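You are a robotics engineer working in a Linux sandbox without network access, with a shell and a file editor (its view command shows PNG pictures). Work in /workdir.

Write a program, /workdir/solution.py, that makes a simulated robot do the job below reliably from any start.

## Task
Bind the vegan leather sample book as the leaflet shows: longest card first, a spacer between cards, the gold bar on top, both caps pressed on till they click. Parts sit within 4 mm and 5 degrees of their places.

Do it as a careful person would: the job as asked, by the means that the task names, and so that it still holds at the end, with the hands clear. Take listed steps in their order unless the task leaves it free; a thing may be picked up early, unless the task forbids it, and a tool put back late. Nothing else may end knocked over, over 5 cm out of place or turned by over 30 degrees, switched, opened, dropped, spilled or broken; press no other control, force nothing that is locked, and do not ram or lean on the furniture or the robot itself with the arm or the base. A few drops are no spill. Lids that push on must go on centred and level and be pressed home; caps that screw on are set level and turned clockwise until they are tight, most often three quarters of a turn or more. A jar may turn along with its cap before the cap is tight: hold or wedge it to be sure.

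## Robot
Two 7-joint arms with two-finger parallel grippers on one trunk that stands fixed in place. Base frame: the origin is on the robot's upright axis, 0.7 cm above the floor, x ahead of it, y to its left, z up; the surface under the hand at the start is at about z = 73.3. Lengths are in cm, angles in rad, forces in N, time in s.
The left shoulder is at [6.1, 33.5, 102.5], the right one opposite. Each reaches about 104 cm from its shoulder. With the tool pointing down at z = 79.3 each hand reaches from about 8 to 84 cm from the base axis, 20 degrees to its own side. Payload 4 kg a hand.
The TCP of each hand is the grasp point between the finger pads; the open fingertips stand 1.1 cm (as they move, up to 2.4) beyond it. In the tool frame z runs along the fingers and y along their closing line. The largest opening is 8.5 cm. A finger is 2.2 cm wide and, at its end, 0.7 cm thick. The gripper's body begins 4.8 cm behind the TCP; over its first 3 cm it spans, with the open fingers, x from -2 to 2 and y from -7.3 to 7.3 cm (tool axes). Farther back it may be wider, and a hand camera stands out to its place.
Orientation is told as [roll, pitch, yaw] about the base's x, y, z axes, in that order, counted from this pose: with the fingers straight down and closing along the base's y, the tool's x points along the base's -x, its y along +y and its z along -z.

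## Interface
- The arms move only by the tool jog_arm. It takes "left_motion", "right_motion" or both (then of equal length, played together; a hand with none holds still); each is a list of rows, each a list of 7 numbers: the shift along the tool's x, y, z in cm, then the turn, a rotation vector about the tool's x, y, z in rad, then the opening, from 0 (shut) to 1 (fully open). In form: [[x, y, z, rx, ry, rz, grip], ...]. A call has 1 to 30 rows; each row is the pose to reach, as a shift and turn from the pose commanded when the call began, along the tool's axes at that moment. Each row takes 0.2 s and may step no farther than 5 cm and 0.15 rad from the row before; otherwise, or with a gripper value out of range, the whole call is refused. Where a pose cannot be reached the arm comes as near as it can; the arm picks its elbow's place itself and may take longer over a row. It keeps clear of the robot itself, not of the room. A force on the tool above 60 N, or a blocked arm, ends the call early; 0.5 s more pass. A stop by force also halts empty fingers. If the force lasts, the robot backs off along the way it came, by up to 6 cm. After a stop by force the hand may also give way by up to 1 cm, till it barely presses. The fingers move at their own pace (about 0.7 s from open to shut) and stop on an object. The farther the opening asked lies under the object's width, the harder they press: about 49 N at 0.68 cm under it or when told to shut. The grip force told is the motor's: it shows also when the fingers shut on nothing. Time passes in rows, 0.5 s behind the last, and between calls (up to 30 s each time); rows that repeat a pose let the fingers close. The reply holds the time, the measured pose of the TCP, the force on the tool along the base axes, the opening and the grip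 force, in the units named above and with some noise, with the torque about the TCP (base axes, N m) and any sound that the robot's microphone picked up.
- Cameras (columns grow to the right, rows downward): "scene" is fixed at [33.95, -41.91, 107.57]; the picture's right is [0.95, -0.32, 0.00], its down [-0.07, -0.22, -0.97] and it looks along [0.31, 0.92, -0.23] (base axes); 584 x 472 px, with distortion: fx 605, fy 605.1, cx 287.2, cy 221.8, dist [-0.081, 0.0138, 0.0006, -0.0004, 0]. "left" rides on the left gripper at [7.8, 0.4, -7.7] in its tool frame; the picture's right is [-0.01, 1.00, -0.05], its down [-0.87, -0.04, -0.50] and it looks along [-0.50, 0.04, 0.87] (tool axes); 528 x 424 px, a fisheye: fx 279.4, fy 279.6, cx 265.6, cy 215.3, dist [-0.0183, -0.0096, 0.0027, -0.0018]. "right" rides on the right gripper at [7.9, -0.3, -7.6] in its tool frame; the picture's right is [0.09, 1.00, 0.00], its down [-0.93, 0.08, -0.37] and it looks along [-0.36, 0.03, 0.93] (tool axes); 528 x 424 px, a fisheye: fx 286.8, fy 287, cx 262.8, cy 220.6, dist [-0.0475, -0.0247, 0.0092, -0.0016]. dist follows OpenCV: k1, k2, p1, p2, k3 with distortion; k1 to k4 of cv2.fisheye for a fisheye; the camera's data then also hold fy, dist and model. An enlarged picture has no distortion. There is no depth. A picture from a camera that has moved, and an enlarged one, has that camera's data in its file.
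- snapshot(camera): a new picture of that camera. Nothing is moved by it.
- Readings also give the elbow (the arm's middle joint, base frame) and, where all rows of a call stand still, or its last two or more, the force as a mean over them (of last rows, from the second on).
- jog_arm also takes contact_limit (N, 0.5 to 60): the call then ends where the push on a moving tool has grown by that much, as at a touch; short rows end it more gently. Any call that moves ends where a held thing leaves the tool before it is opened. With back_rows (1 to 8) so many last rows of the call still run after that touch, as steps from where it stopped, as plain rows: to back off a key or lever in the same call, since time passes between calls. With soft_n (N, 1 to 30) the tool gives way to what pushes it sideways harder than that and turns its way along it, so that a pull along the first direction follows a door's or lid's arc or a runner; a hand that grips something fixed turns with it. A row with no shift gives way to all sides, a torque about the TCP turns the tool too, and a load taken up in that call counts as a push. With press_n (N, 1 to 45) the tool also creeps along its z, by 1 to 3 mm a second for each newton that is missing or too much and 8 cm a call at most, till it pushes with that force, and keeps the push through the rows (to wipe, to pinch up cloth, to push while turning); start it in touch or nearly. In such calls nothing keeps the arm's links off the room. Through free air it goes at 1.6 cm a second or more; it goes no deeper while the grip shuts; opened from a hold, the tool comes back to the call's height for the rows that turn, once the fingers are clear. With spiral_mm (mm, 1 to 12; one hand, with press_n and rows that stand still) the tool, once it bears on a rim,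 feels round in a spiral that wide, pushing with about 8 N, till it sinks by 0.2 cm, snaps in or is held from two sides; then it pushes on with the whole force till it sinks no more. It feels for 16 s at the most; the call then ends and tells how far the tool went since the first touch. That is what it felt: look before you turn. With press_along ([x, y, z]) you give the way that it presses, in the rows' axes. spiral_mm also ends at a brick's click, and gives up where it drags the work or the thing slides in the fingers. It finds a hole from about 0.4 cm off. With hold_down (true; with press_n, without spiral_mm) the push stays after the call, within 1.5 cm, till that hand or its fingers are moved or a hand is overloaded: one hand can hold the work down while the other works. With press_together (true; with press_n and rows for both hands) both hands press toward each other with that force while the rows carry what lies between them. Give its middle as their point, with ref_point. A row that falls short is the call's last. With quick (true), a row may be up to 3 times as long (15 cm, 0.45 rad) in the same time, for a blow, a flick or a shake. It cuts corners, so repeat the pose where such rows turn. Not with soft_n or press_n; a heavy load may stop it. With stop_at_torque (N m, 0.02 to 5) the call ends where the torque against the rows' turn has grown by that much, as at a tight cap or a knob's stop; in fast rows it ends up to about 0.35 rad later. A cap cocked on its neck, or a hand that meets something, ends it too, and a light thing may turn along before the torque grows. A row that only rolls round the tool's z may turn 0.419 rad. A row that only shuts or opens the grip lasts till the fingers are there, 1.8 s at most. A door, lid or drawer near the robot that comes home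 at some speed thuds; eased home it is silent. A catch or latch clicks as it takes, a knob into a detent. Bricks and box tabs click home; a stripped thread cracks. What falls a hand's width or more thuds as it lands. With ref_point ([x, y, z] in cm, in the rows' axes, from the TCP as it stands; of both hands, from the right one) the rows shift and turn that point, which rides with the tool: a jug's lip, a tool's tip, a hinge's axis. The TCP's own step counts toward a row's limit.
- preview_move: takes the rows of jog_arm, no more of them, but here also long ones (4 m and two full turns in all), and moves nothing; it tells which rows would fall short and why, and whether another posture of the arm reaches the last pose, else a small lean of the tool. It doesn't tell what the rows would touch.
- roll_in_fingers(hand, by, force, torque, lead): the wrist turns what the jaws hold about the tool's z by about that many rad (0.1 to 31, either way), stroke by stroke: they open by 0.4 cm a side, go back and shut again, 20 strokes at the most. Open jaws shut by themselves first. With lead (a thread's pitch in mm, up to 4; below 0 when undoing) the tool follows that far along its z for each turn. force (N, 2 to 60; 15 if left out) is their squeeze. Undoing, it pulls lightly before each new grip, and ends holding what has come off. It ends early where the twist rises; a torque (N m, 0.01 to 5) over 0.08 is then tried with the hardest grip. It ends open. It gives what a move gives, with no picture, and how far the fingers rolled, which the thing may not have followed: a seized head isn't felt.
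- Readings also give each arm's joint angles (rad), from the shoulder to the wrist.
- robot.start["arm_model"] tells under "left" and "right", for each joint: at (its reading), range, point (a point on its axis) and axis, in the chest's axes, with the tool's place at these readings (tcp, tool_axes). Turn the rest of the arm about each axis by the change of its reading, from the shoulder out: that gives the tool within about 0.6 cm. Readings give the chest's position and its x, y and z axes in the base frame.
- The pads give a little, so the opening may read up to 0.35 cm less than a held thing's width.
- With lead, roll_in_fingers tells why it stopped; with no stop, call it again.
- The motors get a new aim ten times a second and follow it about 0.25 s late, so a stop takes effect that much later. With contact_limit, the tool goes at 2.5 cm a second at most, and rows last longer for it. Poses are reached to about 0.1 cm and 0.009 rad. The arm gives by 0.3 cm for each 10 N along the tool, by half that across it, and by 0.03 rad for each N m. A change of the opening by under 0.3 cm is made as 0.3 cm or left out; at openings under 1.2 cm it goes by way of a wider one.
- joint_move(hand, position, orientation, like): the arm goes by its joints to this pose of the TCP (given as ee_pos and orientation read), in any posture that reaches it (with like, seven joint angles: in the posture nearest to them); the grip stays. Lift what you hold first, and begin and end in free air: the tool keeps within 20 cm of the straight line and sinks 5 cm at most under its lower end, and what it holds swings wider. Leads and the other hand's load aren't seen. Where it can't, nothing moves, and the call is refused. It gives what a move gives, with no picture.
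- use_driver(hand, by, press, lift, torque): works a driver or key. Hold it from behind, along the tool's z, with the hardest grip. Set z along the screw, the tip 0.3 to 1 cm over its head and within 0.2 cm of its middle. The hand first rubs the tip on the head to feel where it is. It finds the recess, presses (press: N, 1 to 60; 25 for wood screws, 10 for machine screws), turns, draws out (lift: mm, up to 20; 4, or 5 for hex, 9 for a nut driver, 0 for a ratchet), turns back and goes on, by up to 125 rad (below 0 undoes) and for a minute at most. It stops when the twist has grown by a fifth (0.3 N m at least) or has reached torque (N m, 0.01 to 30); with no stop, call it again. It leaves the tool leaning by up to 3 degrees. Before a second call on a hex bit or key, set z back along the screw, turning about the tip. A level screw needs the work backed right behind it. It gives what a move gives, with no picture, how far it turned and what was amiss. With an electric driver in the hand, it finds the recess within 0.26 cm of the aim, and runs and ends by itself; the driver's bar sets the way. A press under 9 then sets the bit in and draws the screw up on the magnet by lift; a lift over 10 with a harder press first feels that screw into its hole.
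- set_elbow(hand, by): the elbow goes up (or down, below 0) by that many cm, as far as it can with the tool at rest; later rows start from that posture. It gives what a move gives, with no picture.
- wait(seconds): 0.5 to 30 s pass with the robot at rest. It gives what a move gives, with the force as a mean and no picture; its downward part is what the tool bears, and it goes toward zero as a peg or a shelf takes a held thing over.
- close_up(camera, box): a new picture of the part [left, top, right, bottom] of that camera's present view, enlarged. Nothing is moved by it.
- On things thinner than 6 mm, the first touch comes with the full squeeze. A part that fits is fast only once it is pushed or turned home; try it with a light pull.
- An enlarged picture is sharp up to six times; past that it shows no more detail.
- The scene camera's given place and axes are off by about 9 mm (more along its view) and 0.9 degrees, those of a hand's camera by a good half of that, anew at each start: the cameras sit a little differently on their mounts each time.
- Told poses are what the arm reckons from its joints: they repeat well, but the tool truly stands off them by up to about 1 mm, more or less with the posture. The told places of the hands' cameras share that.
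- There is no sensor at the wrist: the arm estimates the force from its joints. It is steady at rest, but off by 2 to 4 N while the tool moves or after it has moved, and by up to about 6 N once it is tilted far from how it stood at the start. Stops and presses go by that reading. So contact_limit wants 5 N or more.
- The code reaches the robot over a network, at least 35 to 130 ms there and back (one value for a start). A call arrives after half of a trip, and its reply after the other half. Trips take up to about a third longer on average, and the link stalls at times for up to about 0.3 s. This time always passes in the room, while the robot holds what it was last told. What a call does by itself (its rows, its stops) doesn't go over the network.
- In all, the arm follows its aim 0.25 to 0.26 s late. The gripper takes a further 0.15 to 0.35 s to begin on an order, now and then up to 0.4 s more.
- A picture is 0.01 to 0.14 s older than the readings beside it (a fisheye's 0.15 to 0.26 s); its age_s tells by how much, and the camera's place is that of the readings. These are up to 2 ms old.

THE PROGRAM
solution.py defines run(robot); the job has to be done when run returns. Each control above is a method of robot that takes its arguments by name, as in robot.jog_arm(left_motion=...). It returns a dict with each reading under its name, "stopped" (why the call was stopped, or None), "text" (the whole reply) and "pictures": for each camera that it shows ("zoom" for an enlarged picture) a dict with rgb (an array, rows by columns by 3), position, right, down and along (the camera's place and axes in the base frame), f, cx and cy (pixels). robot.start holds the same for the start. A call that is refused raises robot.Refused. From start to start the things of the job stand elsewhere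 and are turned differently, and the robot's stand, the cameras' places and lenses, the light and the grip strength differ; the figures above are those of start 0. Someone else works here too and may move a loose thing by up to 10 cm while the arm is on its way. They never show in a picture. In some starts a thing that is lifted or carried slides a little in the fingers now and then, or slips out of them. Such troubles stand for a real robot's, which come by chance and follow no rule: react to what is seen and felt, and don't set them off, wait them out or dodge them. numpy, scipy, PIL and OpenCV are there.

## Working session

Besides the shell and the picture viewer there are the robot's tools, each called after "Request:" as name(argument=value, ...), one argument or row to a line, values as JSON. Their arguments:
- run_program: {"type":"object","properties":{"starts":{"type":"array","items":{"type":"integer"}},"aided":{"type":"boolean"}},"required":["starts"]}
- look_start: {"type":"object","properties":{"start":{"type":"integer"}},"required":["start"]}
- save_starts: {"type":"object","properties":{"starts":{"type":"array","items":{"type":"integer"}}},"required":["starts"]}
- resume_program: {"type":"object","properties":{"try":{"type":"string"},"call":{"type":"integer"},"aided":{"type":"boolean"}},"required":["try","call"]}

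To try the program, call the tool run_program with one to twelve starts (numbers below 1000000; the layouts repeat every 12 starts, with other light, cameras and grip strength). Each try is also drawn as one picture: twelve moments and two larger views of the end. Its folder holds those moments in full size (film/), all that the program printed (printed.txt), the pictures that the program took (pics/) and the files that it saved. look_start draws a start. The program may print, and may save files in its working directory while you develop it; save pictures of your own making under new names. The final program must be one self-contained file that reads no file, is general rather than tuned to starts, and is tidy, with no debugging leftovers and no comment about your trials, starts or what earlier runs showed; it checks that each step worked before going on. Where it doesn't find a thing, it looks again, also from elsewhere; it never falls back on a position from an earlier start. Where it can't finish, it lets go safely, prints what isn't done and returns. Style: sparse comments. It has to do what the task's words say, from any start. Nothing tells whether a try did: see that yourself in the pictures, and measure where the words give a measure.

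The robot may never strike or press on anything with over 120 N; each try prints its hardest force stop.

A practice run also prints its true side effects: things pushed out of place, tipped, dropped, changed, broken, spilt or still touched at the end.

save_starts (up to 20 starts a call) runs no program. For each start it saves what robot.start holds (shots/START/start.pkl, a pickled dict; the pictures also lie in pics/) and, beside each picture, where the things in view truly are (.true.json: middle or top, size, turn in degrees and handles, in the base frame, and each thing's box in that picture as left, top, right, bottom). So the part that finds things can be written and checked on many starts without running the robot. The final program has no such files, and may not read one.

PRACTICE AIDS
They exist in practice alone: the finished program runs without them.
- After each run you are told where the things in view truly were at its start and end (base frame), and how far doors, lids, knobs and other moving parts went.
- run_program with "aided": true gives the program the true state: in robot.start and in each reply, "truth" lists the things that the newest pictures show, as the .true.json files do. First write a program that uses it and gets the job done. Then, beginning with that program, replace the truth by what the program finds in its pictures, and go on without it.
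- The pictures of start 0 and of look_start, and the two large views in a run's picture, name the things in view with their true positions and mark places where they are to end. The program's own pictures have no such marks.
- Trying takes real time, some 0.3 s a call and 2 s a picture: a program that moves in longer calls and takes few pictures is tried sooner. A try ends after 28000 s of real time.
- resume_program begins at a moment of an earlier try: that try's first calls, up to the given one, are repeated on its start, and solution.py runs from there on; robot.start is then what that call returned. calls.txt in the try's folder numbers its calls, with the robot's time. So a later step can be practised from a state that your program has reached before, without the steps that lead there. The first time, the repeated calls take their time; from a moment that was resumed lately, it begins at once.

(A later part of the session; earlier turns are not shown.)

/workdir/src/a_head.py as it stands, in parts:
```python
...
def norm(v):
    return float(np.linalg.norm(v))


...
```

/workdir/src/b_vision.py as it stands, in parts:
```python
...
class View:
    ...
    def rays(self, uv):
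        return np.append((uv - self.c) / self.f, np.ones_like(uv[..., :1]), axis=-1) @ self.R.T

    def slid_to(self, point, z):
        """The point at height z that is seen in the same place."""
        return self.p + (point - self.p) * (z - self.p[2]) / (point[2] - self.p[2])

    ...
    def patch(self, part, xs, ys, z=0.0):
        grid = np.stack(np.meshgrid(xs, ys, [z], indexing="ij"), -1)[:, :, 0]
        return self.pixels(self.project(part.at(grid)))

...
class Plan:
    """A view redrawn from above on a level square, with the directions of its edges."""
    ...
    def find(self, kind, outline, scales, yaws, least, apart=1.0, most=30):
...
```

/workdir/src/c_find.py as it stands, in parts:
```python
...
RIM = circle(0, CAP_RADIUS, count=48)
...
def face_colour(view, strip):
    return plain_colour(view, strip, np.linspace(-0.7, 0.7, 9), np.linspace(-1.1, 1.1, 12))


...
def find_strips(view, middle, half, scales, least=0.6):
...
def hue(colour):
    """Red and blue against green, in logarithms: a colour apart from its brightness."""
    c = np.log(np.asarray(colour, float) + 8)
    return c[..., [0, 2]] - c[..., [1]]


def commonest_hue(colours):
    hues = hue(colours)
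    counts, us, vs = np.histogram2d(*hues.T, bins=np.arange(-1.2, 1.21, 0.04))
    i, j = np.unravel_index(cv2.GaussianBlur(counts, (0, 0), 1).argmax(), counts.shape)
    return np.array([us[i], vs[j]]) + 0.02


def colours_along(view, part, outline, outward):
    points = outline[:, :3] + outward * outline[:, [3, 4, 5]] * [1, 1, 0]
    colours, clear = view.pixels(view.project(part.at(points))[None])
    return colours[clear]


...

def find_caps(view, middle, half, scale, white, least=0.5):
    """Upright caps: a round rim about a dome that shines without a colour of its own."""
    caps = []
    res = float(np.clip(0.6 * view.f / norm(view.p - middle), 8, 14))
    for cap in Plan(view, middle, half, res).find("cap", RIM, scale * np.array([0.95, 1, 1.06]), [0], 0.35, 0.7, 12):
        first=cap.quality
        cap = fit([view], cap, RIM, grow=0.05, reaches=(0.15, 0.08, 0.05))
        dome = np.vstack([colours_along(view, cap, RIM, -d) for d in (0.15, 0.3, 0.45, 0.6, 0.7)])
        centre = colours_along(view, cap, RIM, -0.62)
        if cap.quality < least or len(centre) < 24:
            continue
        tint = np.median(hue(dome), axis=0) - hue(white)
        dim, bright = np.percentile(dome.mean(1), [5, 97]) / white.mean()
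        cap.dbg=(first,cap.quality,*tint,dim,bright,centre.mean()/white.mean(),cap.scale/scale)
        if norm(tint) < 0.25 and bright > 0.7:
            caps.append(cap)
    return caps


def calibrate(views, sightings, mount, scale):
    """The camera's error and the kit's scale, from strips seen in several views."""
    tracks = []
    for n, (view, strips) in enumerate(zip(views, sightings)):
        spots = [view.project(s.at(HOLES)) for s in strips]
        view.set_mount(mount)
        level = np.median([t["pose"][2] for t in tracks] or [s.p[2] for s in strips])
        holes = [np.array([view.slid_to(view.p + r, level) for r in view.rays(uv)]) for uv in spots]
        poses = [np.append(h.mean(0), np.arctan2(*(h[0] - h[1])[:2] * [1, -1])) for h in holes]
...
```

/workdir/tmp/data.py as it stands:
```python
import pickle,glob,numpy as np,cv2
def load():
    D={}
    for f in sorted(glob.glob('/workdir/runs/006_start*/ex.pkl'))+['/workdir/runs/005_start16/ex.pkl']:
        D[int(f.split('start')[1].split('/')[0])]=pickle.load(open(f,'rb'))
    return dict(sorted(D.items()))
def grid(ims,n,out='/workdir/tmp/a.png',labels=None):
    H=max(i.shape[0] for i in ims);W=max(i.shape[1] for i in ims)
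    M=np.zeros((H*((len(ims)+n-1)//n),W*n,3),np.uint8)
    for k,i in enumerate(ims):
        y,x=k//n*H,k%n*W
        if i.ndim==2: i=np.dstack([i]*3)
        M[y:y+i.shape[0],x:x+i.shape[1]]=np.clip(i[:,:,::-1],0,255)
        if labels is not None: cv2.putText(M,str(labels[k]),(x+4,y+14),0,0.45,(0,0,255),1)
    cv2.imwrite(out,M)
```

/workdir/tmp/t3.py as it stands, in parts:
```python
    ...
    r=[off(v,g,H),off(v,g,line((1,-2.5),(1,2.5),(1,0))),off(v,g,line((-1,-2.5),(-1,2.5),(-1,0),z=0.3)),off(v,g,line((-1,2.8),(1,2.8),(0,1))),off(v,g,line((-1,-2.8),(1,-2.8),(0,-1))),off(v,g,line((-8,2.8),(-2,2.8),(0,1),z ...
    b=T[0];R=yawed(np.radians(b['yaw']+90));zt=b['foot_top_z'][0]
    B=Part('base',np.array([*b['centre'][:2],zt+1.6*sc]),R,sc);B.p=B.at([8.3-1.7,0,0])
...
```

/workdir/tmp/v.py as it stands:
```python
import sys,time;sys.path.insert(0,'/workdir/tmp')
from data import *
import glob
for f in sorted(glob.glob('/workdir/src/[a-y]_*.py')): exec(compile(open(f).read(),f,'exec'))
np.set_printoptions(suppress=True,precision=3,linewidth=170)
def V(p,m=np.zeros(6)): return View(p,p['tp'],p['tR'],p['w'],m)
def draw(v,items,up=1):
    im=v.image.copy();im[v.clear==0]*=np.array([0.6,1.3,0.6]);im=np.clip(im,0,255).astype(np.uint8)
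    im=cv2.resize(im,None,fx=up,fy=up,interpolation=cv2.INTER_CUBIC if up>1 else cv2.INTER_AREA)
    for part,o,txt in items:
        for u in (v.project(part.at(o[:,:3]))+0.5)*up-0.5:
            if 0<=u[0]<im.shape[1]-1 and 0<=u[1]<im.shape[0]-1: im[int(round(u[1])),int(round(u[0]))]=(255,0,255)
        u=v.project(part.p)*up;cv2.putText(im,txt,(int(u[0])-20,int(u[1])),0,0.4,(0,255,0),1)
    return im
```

View /workdir/tmp/a.png

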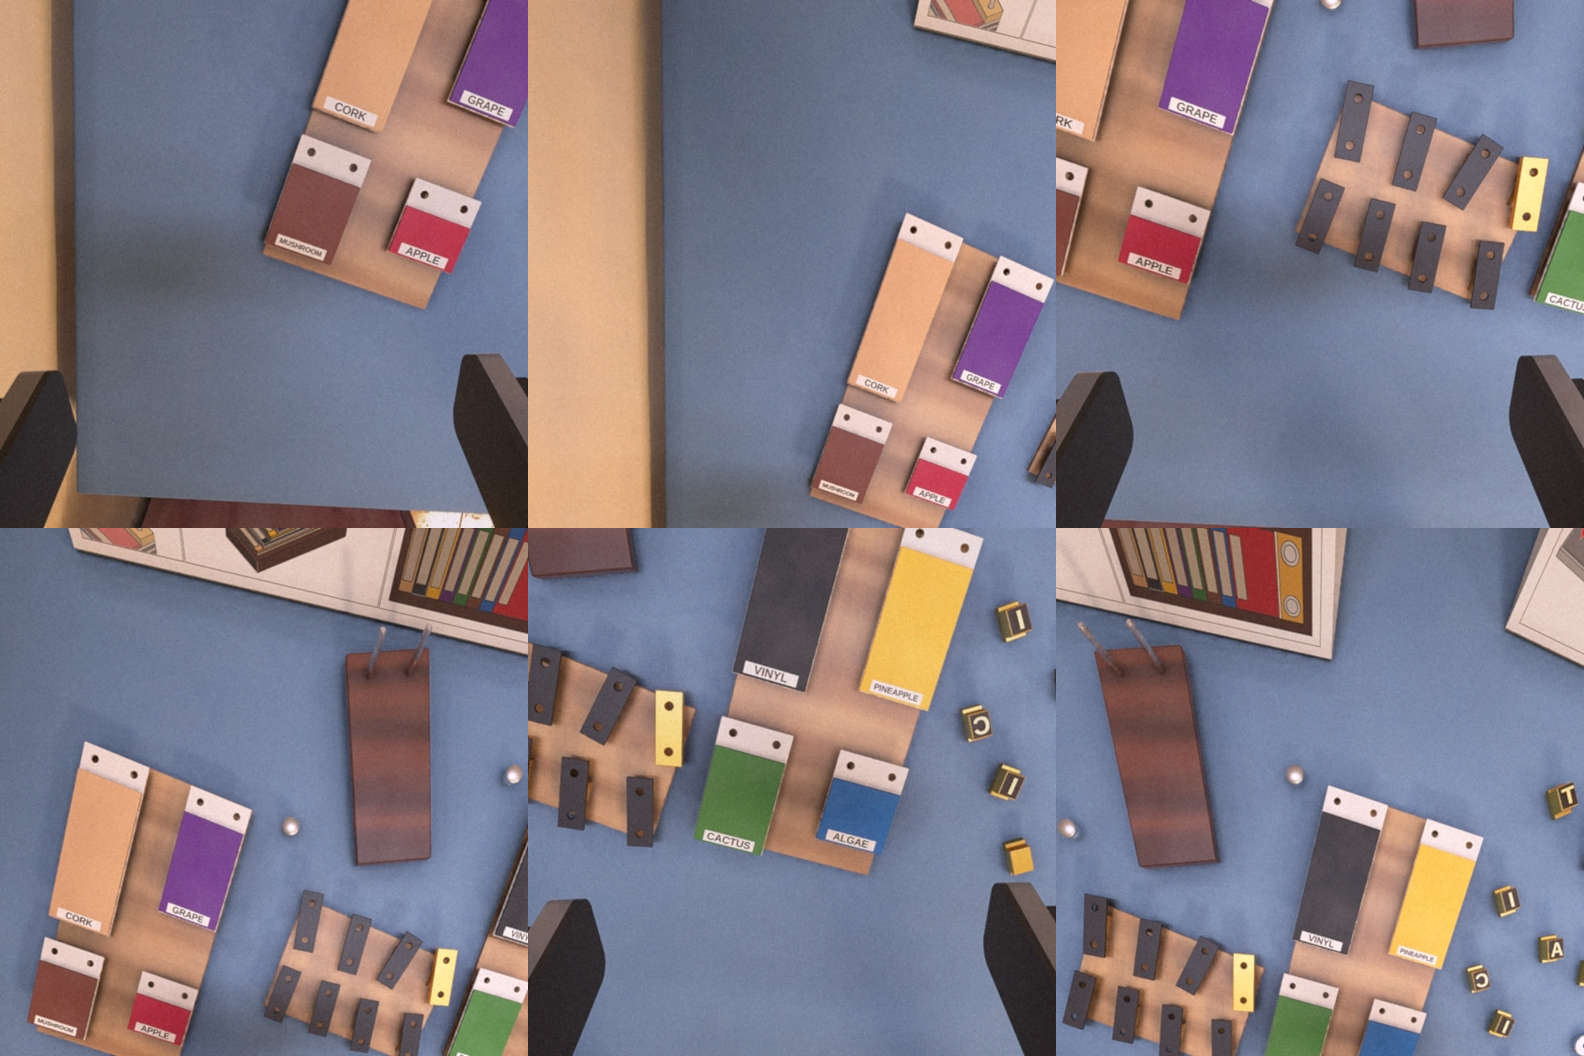

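```bash
cd /workdir && python3 - <<'E'
import re
s=open('src/c_find.py').read()
a=s.index('def find_caps');b=s.index('def calibrate')
s=s[:a]+'''def find_caps(view, middle, half, scale, white, least=0.5):
    """Upright caps: a round rim about a dome that shines without a colour of its own."""
    caps = []
    res = float(np.clip(0.6 * view.f / norm(view.p - middle), 8, 14))
    for cap in Plan(view, middle, half, res).find("cap", RIM, scale * np.array([0.95, 1, 1.06]), [0], 0.35, 0.7, 25):
        first=cap.quality
        cap = fit([view], cap, RIM, grow=0.05, reaches=(0.15, 0.08, 0.05))
        dome = np.vstack([colours_along(view, cap, RIM, -d) for d in (0.15, 0.3, 0.45, 0.6, 0.7)])
        centre = colours_along(view, cap, RIM, -0.62)
        around = colours_along(view, cap, RIM, 0.7)
        if cap.quality < least or len(centre) < 24 or len(around) < 12:
            continue
        tint = np.median(hue(dome), axis=0) - hue(white)
        dim, bright = np.percentile(dome.mean(1), [5, 97]) / white.mean()
        table = np.mean(np.linalg.norm(hue(around) - TH, axis=1) < 0.15)
        cap.dbg=(first,cap.quality,*tint,dim,bright,centre.mean()/white.mean(),cap.scale/scale,table)
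        if norm(tint) < 0.25 and bright > 0.7 and table>0.4:
            caps.append(cap)
    return caps


'''+s[b:]
open('src/c_find.py','w').write(s)
E
cd tmp && cat > t5.py <<'E'
import v as vv
from v import *
D=load();CAL=pickle.load(open('cal.pkl','rb'));ims=[];lb=[];A=[]
for s,P in D.items():
    m,ts,sc=CAL[s];T=P[0]['truth'];zt=T[0]['foot_top_z'][0]
    vs=[V(p,m) for p in P if p['tag'] in('survey',)]
    mid=lambda v,z:v.slid_to(v.p+v.rays(np.array([264.,264])),z)
    cols=sorted([face_colour(v,f) for v in vs for f in find_strips(v,mid(v,zt+2),24,[sc])],key=lambda c:-c[2])
    white=np.median(cols[:7],0)
    vv.TH=commonest_hue(np.vstack([v.image[::4,::4][v.clear[::4,::4]>0] for v in vs[::2]]))
    for v in vs:
        for c in find_caps(v,mid(v,zt+1.2*sc),24,sc,white): ims.append(v.patch(c,np.arange(2,-2,-1/20),np.arange(2,-2,-1/20))[0]);lb.append(len(lb));A.append([len(A),s,*c.p[:2],*c.dbg])
grid(ims,16,labels=lb);np.set_printoptions(precision=2,threshold=10000);print(np.array(A))
E
python3 t5.py
```

```text
[[  0.     0.    60.53  54.29   0.53   0.5   -0.01   0.01   0.33   0.94   0.9    1.     0.42]
 [  1.     0.    81.56  60.91   0.54   0.5    0.01  -0.02   0.35   1.     0.98   1.06   0.58]
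 [  2.     0.    60.54  54.29   0.51   0.65  -0.01   0.01   0.47   1.02   0.99   1.     0.42]
 [  3.     0.    75.66  44.24   0.94   0.67  -0.03   0.04   0.63   1.11   1.07   0.95   1.  ]
 [  4.     0.    79.89  23.72   0.93   0.92  -0.03   0.03   0.62   1.1    0.99   0.95   1.  ]
 [  5.     0.    65.33  67.52   0.54   0.54   0.02  -0.03   0.4    0.94   0.91   1.06   0.44]
 [  6.     0.    61.3    5.97   0.79   0.75   0.05  -0.06   0.34   0.95   0.35   1.06   0.75]
 [  7.     0.    79.82  23.73   0.93   0.79  -0.03   0.04   0.6    1.1    1.04   0.96   1.  ]
 [  8.     0.    75.6   44.23   0.91   0.95  -0.02   0.04   0.59   1.09   0.97   0.96   1.  ]
 [  9.     0.    61.34   5.89   0.82   0.98   0.02  -0.08   0.37   0.94   0.37   1.     0.62]
 [ 10.     1.    81.29  50.76   0.89   0.79   0.01   0.06   0.6    1.19   0.98   1.     1.  ]
 [ 11.     1.    78.04  54.35   0.54   0.5    0.02  -0.02   0.31   0.99   0.98   0.95   0.54]
 [ 12.     1.    61.26  54.11   0.54   0.58   0.01  -0.01   0.32   1.03   1.     1.06   0.42]
 [ 13.     1.    81.01  51.32   0.38   0.75  -0.03   0.1    0.36   1.18   0.64   1.06   1.  ]
 [ 14.     1.    74.91  30.25   0.92   0.79  -0.01   0.08   0.56   1.14   1.01   0.95   1.  ]
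 [ 15.     1.    81.43  50.79   0.89   0.94   0.02   0.05   0.51   1.12   0.92   1.     1.  ]
 [ 16.     1.    61.25  67.74   0.56   0.58   0.05  -0.04   0.26   0.87   0.84   1.06   0.44]
 [ 17.     1.    77.93  67.98   0.53   0.54   0.05  -0.05   0.25   0.84   0.81   1.06   0.56]
 [ 18.     1.    78.16  54.88   0.52   0.54   0.04  -0.02   0.31   0.92   0.87   1.06   0.52]
 [ 19.     1.    75.04  30.31   0.92   0.9   -0.01   0.08   0.6    1.22   1.11   0.95   1.  ]
 [ 20.     1.    60.1    2.33   0.87   0.9    0.13  -0.21   0.29   1.03   0.3    1.06   0.6 ]
 [ 21.     1.    61.05   7.68   0.82   0.96   0.12  -0.13   0.31   1.04   0.34   1.     0.46]
 [ 22.     1.    75.03  30.33   0.92   0.75  -0.01   0.08   0.55   1.16   1.05   0.96   1.  ]
 [ 23.     1.    60.12   2.33   0.86   0.92   0.11  -0.19   0.27   0.97   0.29   1.06   0.6 ]
 [ 24.     1.    65.32  -0.26   0.56   0.67   0.03  -0.22   0.29   0.97   0.8    1.06   0.58]
 [ 25.     1.    73.12   9.75   0.53   0.54  -0.     0.     0.38   1.01   0.99   1.     0.54]
 [ 26.     2.    72.25  56.85   0.91   1.    -0.     0.08   0.65   1.25   1.07   1.     1.  ]
 [ 27.     2.    72.25  56.85   0.9    1.     0.     0.08   0.62   1.18   1.01   1.     1.  ]
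 [ 28.     2.    55.43  61.77   0.53   0.54   0.01   0.     0.43   0.99   0.95   1.06   0.42]
 [ 29.     2.    74.53  60.89   0.52   0.5    0.01  -0.01   0.39   0.99   0.95   1.06   0.54]
 [ 30.     2.    66.17  40.05   0.88   1.    -0.01   0.1    0.53   1.07   0.98   1.     1.  ]
 [ 31.     2.    72.28  56.86   0.73   1.     0.02   0.07   0.52   1.06   0.84   0.95   1.  ]
 [ 32.     2.    72.29  56.86   0.93   1.     0.02   0.05   0.56   1.14   0.9    1.06   1.  ]
 [ 33.     2.    66.2   40.04   0.88   0.94  -0.01   0.1    0.59   1.16   1.05   1.     1.  ]
 [ 34.     2.    62.62  12.73   0.85   0.73   0.07  -0.11   0.34   1.05   0.35   1.     0.83]
 [ 35.     2.    60.68   8.11   0.85   0.75   0.03  -0.14   0.34   1.09   0.37   0.95   0.56]
 [ 36.     2.    70.17  13.54   0.52   0.5    0.02  -0.23   0.32   1.04   0.92   1.06   0.88]
 [ 37.     2.    52.8   13.97   0.51   0.69   0.01  -0.14   0.36   1.09   0.85   1.06   0.79]
 [ 38.     2.    66.19  39.5    0.5    0.68  -0.04   0.12   0.44   1.17   0.97   1.06   1.  ]
 [ 39.     2.    68.82   9.11   0.49   0.58   0.    -0.24   0.33   1.05   0.88   1.06   0.85]
 [ 40.     2.    46.99  31.21   0.47   0.58  -0.01   0.02   0.65   1.05   0.98   1.     0.44]
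 [ 41.     2.    66.17  40.05   0.9    0.96   0.     0.09   0.57   1.13   0.96   1.     1.  ]
 [ 42.     2.    60.7    8.15   0.85   0.83   0.01  -0.14   0.34   1.03   0.38   0.95   0.54]
 [ 43.     2.    62.62  12.68   0.81   0.81   0.04  -0.17   0.32   0.96   0.33   1.     0.79]
 [ 44.     2.    66.21  39.41   0.68   0.77  -0.03   0.12   0.43   1.13   0.83   1.06   1.  ]
 [ 45.     2.    56.19  32.8    0.54   0.54   0.    -0.     0.43   0.98   0.95   1.06   0.42]
 [ 46.     2.    70.49  13.6    0.52   0.65   0.02  -0.23   0.32   0.98   0.76   1.07   0.79]
 [ 47.     2.    68.28   9.27   0.48   0.67   0.08  -0.24   0.33   0.97   0.41   1.06   0.77]
 [ 48.     3.    62.74  63.39   0.93   0.85  -0.05   0.07   0.6    1.34   1.3    0.95   1.  ]
 [ 49.     3.    62.74  63.37   0.94   0.79  -0.04   0.06   0.59   1.34   1.28   1.     1.  ]
 [ 50.     3.    60.96  84.03   0.58   0.56   0.03  -0.03   0.22   0.76   0.74   1.06   0.42]
 [ 51.     3.    65.1   44.84   0.93   0.69  -0.05   0.08   0.62   1.41   1.38   1.     1.  ]
 [ 52.     3.    62.84  63.25   0.93   0.9   -0.03   0.06   0.59   1.4    1.2    0.97   1.  ]
 [ 53.     3.    62.85  63.25   0.92   0.65  -0.04   0.06   0.58   1.36   1.17   0.95   1.  ]
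 [ 54.     3.    59.65  23.96   0.57   0.5   -0.04   0.02   0.45   1.08   1.05   0.96   0.42]
 [ 55.     3.    77.78  27.76   0.54   0.52  -0.01   0.01   0.34   1.     0.95   1.06   0.42]
 [ 56.     3.    61.86  14.61   0.88   0.88   0.01  -0.17   0.39   1.22   0.42   1.07   0.67]
 [ 57.     3.    57.78  19.24   0.87   1.     0.03  -0.16   0.27   1.05   0.3    1.06   0.77]
 [ 58.     3.    51.18   5.69   0.66   0.5   -0.03   0.06   0.3    1.22   0.99   1.06   0.73]
 [ 59.     3.    73.51  20.44   0.54   0.5    0.02  -0.19   0.35   1.17   0.68   1.     0.53]
 [ 60.     3.    68.01  16.96   0.53   0.75   0.02  -0.14   0.4    1.22   0.45   0.95   0.67]
 [ 61.     3.    73.51  21.16   0.52   0.6    0.04   0.     0.36   1.16   0.37   0.97   0.42]
 [ 62.     3.    68.62  16.28   0.47   0.52   0.01  -0.13   0.42   1.22   0.55   0.96   0.54]
 [ 63.     3.    61.86  14.61   0.89   0.9    0.01  -0.16   0.32   1.05   0.37   1.06   0.65]
 [ 64.     3.    57.79  19.25   0.85   0.98   0.04  -0.2    0.24   0.88   0.24   1.06   0.77]
 [ 65.     3.    73.52  21.18   0.55   0.5    0.04  -0.03   0.3    0.99   0.31   1.01   0.44]
 [ 66.     3.    75.21  40.31   0.55   0.5   -0.02   0.01   0.25   0.91   0.88   1.     0.42]
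 [ 67.     5.    83.36  52.17   0.89   0.85   0.03   0.02   0.59   1.13   0.88   1.06   1.  ]
 [ 68.     5.    82.63  52.36   0.58   0.67  -0.04   0.1    0.46   1.14   0.85   0.95   0.9 ]
 [ 69.     5.    73.59  36.74   0.93   0.92  -0.01   0.07   0.58   1.12   1.04   0.95   1.  ]
 [ 70.     5.    73.58  36.73   0.92   0.77  -0.01   0.07   0.59   1.13   1.05   0.95   1.  ]
 [ 71.     5.    83.37  52.15   0.89   1.     0.03   0.01   0.56   1.12   0.83   1.06   1.  ]
 [ 72.     5.    63.63   6.93   0.8    0.85   0.05  -0.04   0.38   1.07   0.41   0.95   0.62]
 [ 73.     5.    62.8   12.87   0.76   0.67   0.08  -0.04   0.38   1.06   0.4    0.95   0.92]
 [ 74.     5.    56.23  14.97   0.56   0.62   0.04  -0.06   0.38   1.08   0.81   1.06   0.81]
 [ 75.     5.    70.63  12.28   0.55   0.52   0.08  -0.02   0.37   1.06   0.42   1.07   0.77]
 [ 76.     5.    73.64  36.73   0.91   0.71   0.01   0.05   0.5    1.08   0.93   1.06   1.  ]
 [ 77.     5.    63.03  12.78   0.81   0.77   0.07  -0.05   0.35   0.9    0.39   0.96   0.79]
 [ 78.     5.    63.65   6.94   0.77   0.83   0.03  -0.07   0.34   0.93   0.39   0.95   0.65]
 [ 79.     5.    76.38  10.32   0.61   0.77   0.03  -0.15   0.27   0.92   0.72   1.06   0.81]
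 [ 80.     5.    70.42   2.81   0.56   0.75   0.01  -0.13   0.33   0.93   0.82   1.06   0.85]
 [ 81.     5.    70.61  12.94   0.55   0.52   0.03  -0.08   0.33   0.93   0.72   1.07   0.96]
 [ 82.     5.    73.55  36.04   0.55   0.62  -0.03   0.09   0.41   1.07   0.74   1.06   1.  ]
 [ 83.     6.    76.34  50.03   0.88   0.94   0.01   0.06   0.57   1.1    0.88   1.     1.  ]
 [ 84.     6.    76.17  50.63   0.48   0.65  -0.02   0.08   0.34   1.08   0.62   1.07   1.  ]
 [ 85.     6.    70.5   33.68   0.89   1.    -0.02   0.09   0.65   1.21   1.09   0.95   1.  ]
 [ 86.     6.    76.35  49.95   0.9    1.     0.     0.06   0.62   1.19   0.96   0.95   1.  ]
 [ 87.     6.    70.51  33.67   0.89   0.94  -0.02   0.08   0.65   1.21   1.08   0.96   1.  ]
 [ 88.     6.    60.86  68.03   0.58   0.56   0.02  -0.04   0.44   0.94   0.92   1.06   0.44]
 [ 89.     6.    77.18  53.66   0.54   0.52   0.02  -0.02   0.45   1.01   0.98   1.06   0.56]
 [ 90.     6.    70.48  33.6    0.93   1.    -0.     0.07   0.52   1.11   0.97   1.06   1.  ]
 [ 91.     6.    58.51   9.78   0.84   1.     0.06  -0.15   0.25   0.9    0.26   1.     0.58]
 [ 92.     6.    70.35  32.98   0.52   0.56  -0.04   0.08   0.43   1.11   0.71   1.06   1.  ]
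 [ 93.     6.    49.37   9.69   0.52   0.62   0.02  -0.2    0.27   0.93   0.84   1.06   0.79]
 [ 94.     6.    70.5   33.6    0.9    1.    -0.01   0.08   0.54   1.09   0.95   1.     1.  ]
 [ 95.     6.    59.17  -0.92   0.85   0.94   0.06  -0.23   0.22   0.87   0.28   0.97   0.65]
 [ 96.     6.    58.53   9.77   0.8    1.     0.05  -0.16   0.24   0.84   0.25   1.     0.56]
 [ 97.     6.    74.09   4.92   0.56   0.77   0.08  -0.23   0.23   0.81   0.72   1.06   0.6 ]
 [ 98.     6.    74.55  11.96   0.53   0.54  -0.01   0.     0.47   1.     0.97   1.06   0.56]
 [ 99.     6.    64.28   8.21   0.49   0.67   0.03  -0.18   0.27   0.88   0.79   1.07   0.77]
 [100.     7.    62.93  52.88   0.95   1.    -0.06   0.04   0.8    1.06   1.06   0.95   1.  ]
 [101.     7.    62.85  53.36   0.44   0.71   0.01   0.02   0.45   1.06   0.89   1.07   1.  ]
 [102.     7.    62.94  52.88   0.95   1.    -0.01   0.05   0.7    1.05   1.04   0.95   1.  ]
 [103.     7.    62.67  52.88   0.96   1.     0.01   0.03   0.63   1.06   1.02   0.95   1.  ]
 [104.     7.    65.61  41.97   0.95   0.98  -0.02   0.05   0.68   1.06   1.06   0.95   1.  ]
 [105.     7.    62.69  52.89   0.96   1.     0.03   0.03   0.6    1.03   0.98   0.95   1.  ]
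 [106.     7.    65.63  41.96   0.95   0.81   0.01   0.05   0.64   1.04   1.03   0.95   1.  ]
 [107.     7.    57.24  12.78   0.9    0.81   0.18  -0.08   0.3    0.96   0.32   1.06   0.77]
 [108.     7.    59.6    7.67   0.86   0.81   0.15  -0.08   0.31   0.97   0.33   1.06   0.58]
 [109.     7.    66.13   4.82   0.57   0.58   0.09  -0.1    0.33   0.97   0.55   1.     0.58]
 [110.     7.    66.63   5.54   0.48   0.6    0.16  -0.1    0.31   0.96   0.49   0.95   0.46]
 [111.     7.    72.81  11.62   0.48   0.62   0.18  -0.01   0.32   0.93   0.33   0.96   0.54]
 [112.     7.    57.24  12.76   0.89   0.85   0.17  -0.07   0.32   0.95   0.34   1.06   0.79]
 [113.     7.    59.62   7.69   0.88   0.79   0.12  -0.08   0.33   0.98   0.36   0.99   0.54]
 [114.     7.    65.34  42.02   0.65   1.     0.02   0.03   0.62   1.05   0.98   0.95   1.  ]
 [115.     7.    66.09   4.81   0.56   0.83   0.08  -0.09   0.36   0.98   0.5    1.     0.58]
 [116.     7.    72.91  11.84   0.54   0.75   0.13  -0.09   0.34   0.97   0.49   0.96   0.58]
 [117.     7.    71.19  33.92   0.53   0.56  -0.    -0.     0.36   1.     0.99   0.99   0.42]
 [118.     7.    73.19  12.43   0.5    0.5    0.18  -0.06   0.33   0.96   0.34   0.95   0.52]
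 [119.     8.    60.59  53.75   0.91   0.92  -0.06   0.1    0.65   1.34   1.22   0.95   1.  ]
 [120.     8.    61.24  46.92   0.9    0.88  -0.06   0.08   0.56   1.22   1.01   0.96   1.  ]
 [121.     8.    60.6   53.77   0.89   0.79  -0.06   0.09   0.58   1.21   1.07   0.95   1.  ]
 [122.     8.    61.21  46.97   0.93   0.85  -0.03   0.08   0.63   1.3    1.02   0.96   1.  ]
 [123.     8.    60.56  53.76   0.92   1.    -0.02   0.06   0.6    1.28   0.99   0.97   1.  ]
 [124.     8.    60.58  53.76   0.93   0.96  -0.03   0.06   0.57   1.2    0.93   0.95   1.  ]
 [125.     8.    61.24  46.99   0.92   0.9   -0.03   0.07   0.57   1.23   0.98   0.95   1.  ]
 [126.     8.    59.71  22.64   0.54   0.54  -0.02   0.02   0.39   0.98   0.95   1.06   0.44]
 [127.     8.    58.84  11.32   0.87   0.85   0.02  -0.17   0.33   1.15   0.36   0.94   0.67]
 [128.     8.    57.28  17.97   0.85   1.     0.04  -0.12   0.34   1.13   0.34   0.95   0.77]
 [129.     8.    68.56  14.63   0.6    0.69   0.04  -0.23   0.29   1.04   0.92   1.06   0.79]
 [130.     8.    50.66  17.26   0.57   0.54   0.03  -0.12   0.36   1.16   0.42   1.06   0.79]
 [131.     8.    58.62  18.78   0.53   0.71   0.04  -0.17   0.3    0.71   0.4    1.06   0.79]
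 [132.     8.    63.61  11.     0.52   0.65   0.04  -0.2    0.31   1.06   0.38   1.     0.73]
 [133.     8.    58.87  11.36   0.88   0.83   0.01  -0.16   0.33   1.15   0.38   0.95   0.69]
 [134.     8.    57.3   18.     0.86   0.94   0.02  -0.12   0.35   1.11   0.35   0.95   0.77]
 [135.     8.    68.22  14.89   0.58   0.62   0.07  -0.12   0.3    1.03   0.31   0.95   0.67]
 [136.     8.    57.49  35.72   0.55   0.56  -0.01   0.     0.43   1.05   1.02   1.06   0.42]
 [137.     8.    63.64  11.     0.53   0.79   0.03  -0.23   0.33   1.07   0.5    1.     0.67]
 [138.     8.    66.1   20.2    0.52   0.56   0.06  -0.03   0.31   1.05   0.33   1.07   0.75]
 [139.     9.    71.3   60.78   0.92   0.9   -0.05   0.1    0.61   1.14   1.1    0.95   1.  ]
 [140.     9.    71.3   60.77   0.91   0.65  -0.04   0.09   0.57   1.11   1.05   0.95   1.  ]
 [141.     9.    76.76  80.5    0.55   0.52   0.05  -0.03   0.34   0.8    0.78   1.     0.56]
 [142.     9.    65.95  40.12   0.95   0.81  -0.04   0.09   0.55   1.11   1.07   0.95   1.  ]
 [143.     9.    71.37  60.76   0.93   0.81   0.01   0.05   0.48   1.1    0.91   1.06   1.  ]
 [144.     9.    71.29  60.09   0.52   0.73  -0.05   0.09   0.36   1.08   0.6    1.06   1.  ]
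 [145.     9.    65.97  40.09   0.94   0.52  -0.04   0.09   0.58   1.11   1.07   0.95   1.  ]
 [146.     9.    71.34  60.79   0.92   0.69  -0.01   0.07   0.52   1.11   0.95   1.06   1.  ]
 [147.     9.    77.43  23.08   0.56   0.58  -0.01   0.     0.45   1.     0.98   1.06   0.58]
 [148.     9.    60.77  21.48   0.54   0.58  -0.03   0.02   0.5    1.02   1.01   0.95   0.42]
 [149.     9.    51.6   14.77   0.81   0.83   0.11  -0.2    0.28   0.95   0.29   1.     0.79]
 [150.     9.    63.92   9.89   0.57   0.65  -0.07  -0.18   0.36   1.     0.86   1.06   0.83]
 [151.     9.    66.02  39.74   0.54   0.62  -0.09   0.14   0.46   1.13   1.09   0.95   1.  ]
 [152.     9.    71.54   9.66   0.53   0.65  -0.02  -0.19   0.33   0.99   0.75   1.07   0.79]
 [153.     9.    67.52  17.39   0.49   0.62  -0.02  -0.14   0.37   1.02   0.87   1.07   0.94]
 [154.     9.    65.94  40.15   0.93   0.65  -0.04   0.1    0.57   1.13   1.04   0.95   1.  ]
 [155.     9.    76.17  37.49   0.54   0.54  -0.01   0.     0.43   1.01   0.99   1.     0.58]
 [156.     9.    63.52   9.85   0.53   0.73   0.01  -0.2    0.37   0.96   0.45   1.06   0.71]
 [157.     9.    77.47  23.55   0.52   0.52  -0.04   0.     0.45   1.03   1.     1.     0.56]
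 [158.    10.    66.32  61.45   0.97   1.     0.02   0.06   0.75   1.26   1.17   1.     1.  ]
 [159.    10.    59.99  80.87   0.53   0.54   0.07  -0.09   0.15   0.92   0.88   1.06   0.42]
 [160.    10.    51.93  79.54   0.47   0.62   0.04  -0.04   0.54   1.05   0.92   1.06   0.42]
 [161.    10.    66.34  61.46   0.97   1.     0.03   0.06   0.64   1.12   1.03   1.     1.  ]
 [162.    10.    63.85  47.25   0.57   1.     0.     0.09   0.68   1.14   1.08   1.     1.  ]
 [163.    10.    77.33  82.14   0.54   0.52   0.08  -0.09   0.23   0.75   0.72   1.06   0.56]
 [164.    10.    78.11  68.71   0.51   0.5    0.05  -0.07   0.29   0.86   0.83   1.06   0.58]
 [165.    10.    63.74  47.26   0.97   1.     0.04   0.03   0.66   1.15   0.99   1.     1.  ]
 [166.    10.    66.23  61.5    0.96   1.     0.06   0.01   0.63   1.15   0.94   1.     1.  ]
 [167.    10.    63.76  47.26   0.97   1.     0.04   0.03   0.66   1.14   0.99   1.     1.  ]
 [168.    10.    66.24  61.51   0.96   1.     0.05   0.02   0.63   1.14   0.94   1.     1.  ]
 [169.    10.    75.86  41.22   0.53   0.5    0.01  -0.02   0.31   0.98   0.94   1.06   0.56]
 [170.    10.    59.93  26.18   0.52   0.52  -0.     0.01   0.36   1.02   0.98   1.06   0.52]
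 [171.    10.    55.89  14.83   0.85   0.85   0.07  -0.05   0.34   1.03   0.4    0.95   0.79]
 [172.    10.    57.64  20.56   0.77   0.75   0.1   -0.04   0.32   1.01   0.34   0.95   0.81]
 [173.    10.    69.48  21.48   0.66   0.69   0.06  -0.18   0.27   0.94   0.81   1.06   1.  ]
 [174.    10.    64.3   14.7    0.57   0.52   0.04  -0.13   0.32   0.99   0.79   1.06   0.98]
 [175.    10.    63.96  20.88   0.56   0.62   0.08  -0.13   0.31   0.98   0.61   1.06   0.96]
 [176.    10.    46.2   15.86   0.55   0.54   0.1   -0.08   0.34   1.01   0.51   1.07   0.81]
 [177.    10.    47.46   1.14   0.48   0.61  -0.02   0.05   0.26   1.13   0.98   1.     1.  ]
 [178.    10.    69.49  21.49   0.62   0.88   0.06  -0.16   0.29   0.97   0.83   1.06   1.  ]
 [179.    10.    64.2   14.76   0.6    0.67   0.02  -0.11   0.36   1.02   0.88   1.     0.81]
 [180.    10.    75.78  41.69   0.55   0.5    0.03  -0.03   0.37   0.98   0.95   1.06   0.58]
 [181.    10.    63.68  20.62   0.53   0.75   0.07  -0.13   0.32   0.99   0.8    1.06   0.9 ]
 [182.    10.    58.62  39.96   0.52   0.5    0.01  -0.     0.4    1.04   1.01   1.06   0.53]
 [183.    11.    71.28  56.13   0.88   0.85  -0.03   0.08   0.59   1.21   1.04   0.95   1.  ]
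 [184.    11.    71.29  56.12   0.89   0.9   -0.04   0.07   0.6    1.25   1.09   0.95   1.  ]
 [185.    11.    71.38  74.98   0.58   0.52   0.02  -0.02   0.32   0.9    0.86   1.06   0.52]
 [186.    11.    69.96  61.44   0.53   0.5    0.    -0.01   0.43   1.02   0.97   1.06   0.54]
 [187.    11.    71.14  56.08   0.94   0.98  -0.02   0.07   0.56   1.19   0.99   0.95   1.  ]
 [188.    11.    71.36  38.25   0.91   0.81  -0.04   0.08   0.59   1.22   1.09   0.95   1.  ]
 [189.    11.    71.15  56.09   0.93   1.    -0.02   0.06   0.55   1.2    1.01   0.96   1.  ]
 [190.    11.    71.37  38.25   0.92   0.85  -0.04   0.09   0.61   1.24   1.1    0.95   1.  ]
 [191.    11.    71.26  38.32   0.93   1.    -0.02   0.07   0.54   1.17   0.98   1.     1.  ]
 [192.    11.    53.69   9.6    0.86   0.75   0.05  -0.24   0.27   1.08   0.29   1.06   0.56]
 [193.    11.    56.4   14.62   0.78   0.96   0.06  -0.2    0.27   1.08   0.29   1.06   0.77]
 [194.    11.    62.39   9.49   0.54   0.62   0.01  -0.23   0.32   1.07   0.77   0.95   0.52]
 [195.    11.    58.25  14.99   0.48   0.54  -0.18   0.15   0.24   0.76   0.27   1.06   0.77]
 [196.    11.    71.27  38.31   0.94   0.96  -0.03   0.07   0.56   1.21   1.04   1.     1.  ]
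 [197.    16.    74.09  30.7    0.94   0.94  -0.     0.07   0.6    1.29   1.04   1.06   1.  ]
 [198.    16.    70.72  48.17   0.94   1.    -0.     0.06   0.63   1.28   1.09   0.97   1.  ]
 [199.    16.    65.7    6.41   0.54   0.8    0.08   0.04   0.28   1.03   0.3    1.     0.56]
 [200.    16.    74.22  30.79   0.95   1.     0.     0.06   0.57   1.29   1.03   1.     1.  ]
 [201.    16.    65.64   6.45   0.79   0.83   0.08  -0.08   0.26   0.98   0.27   0.95   0.75]]
```

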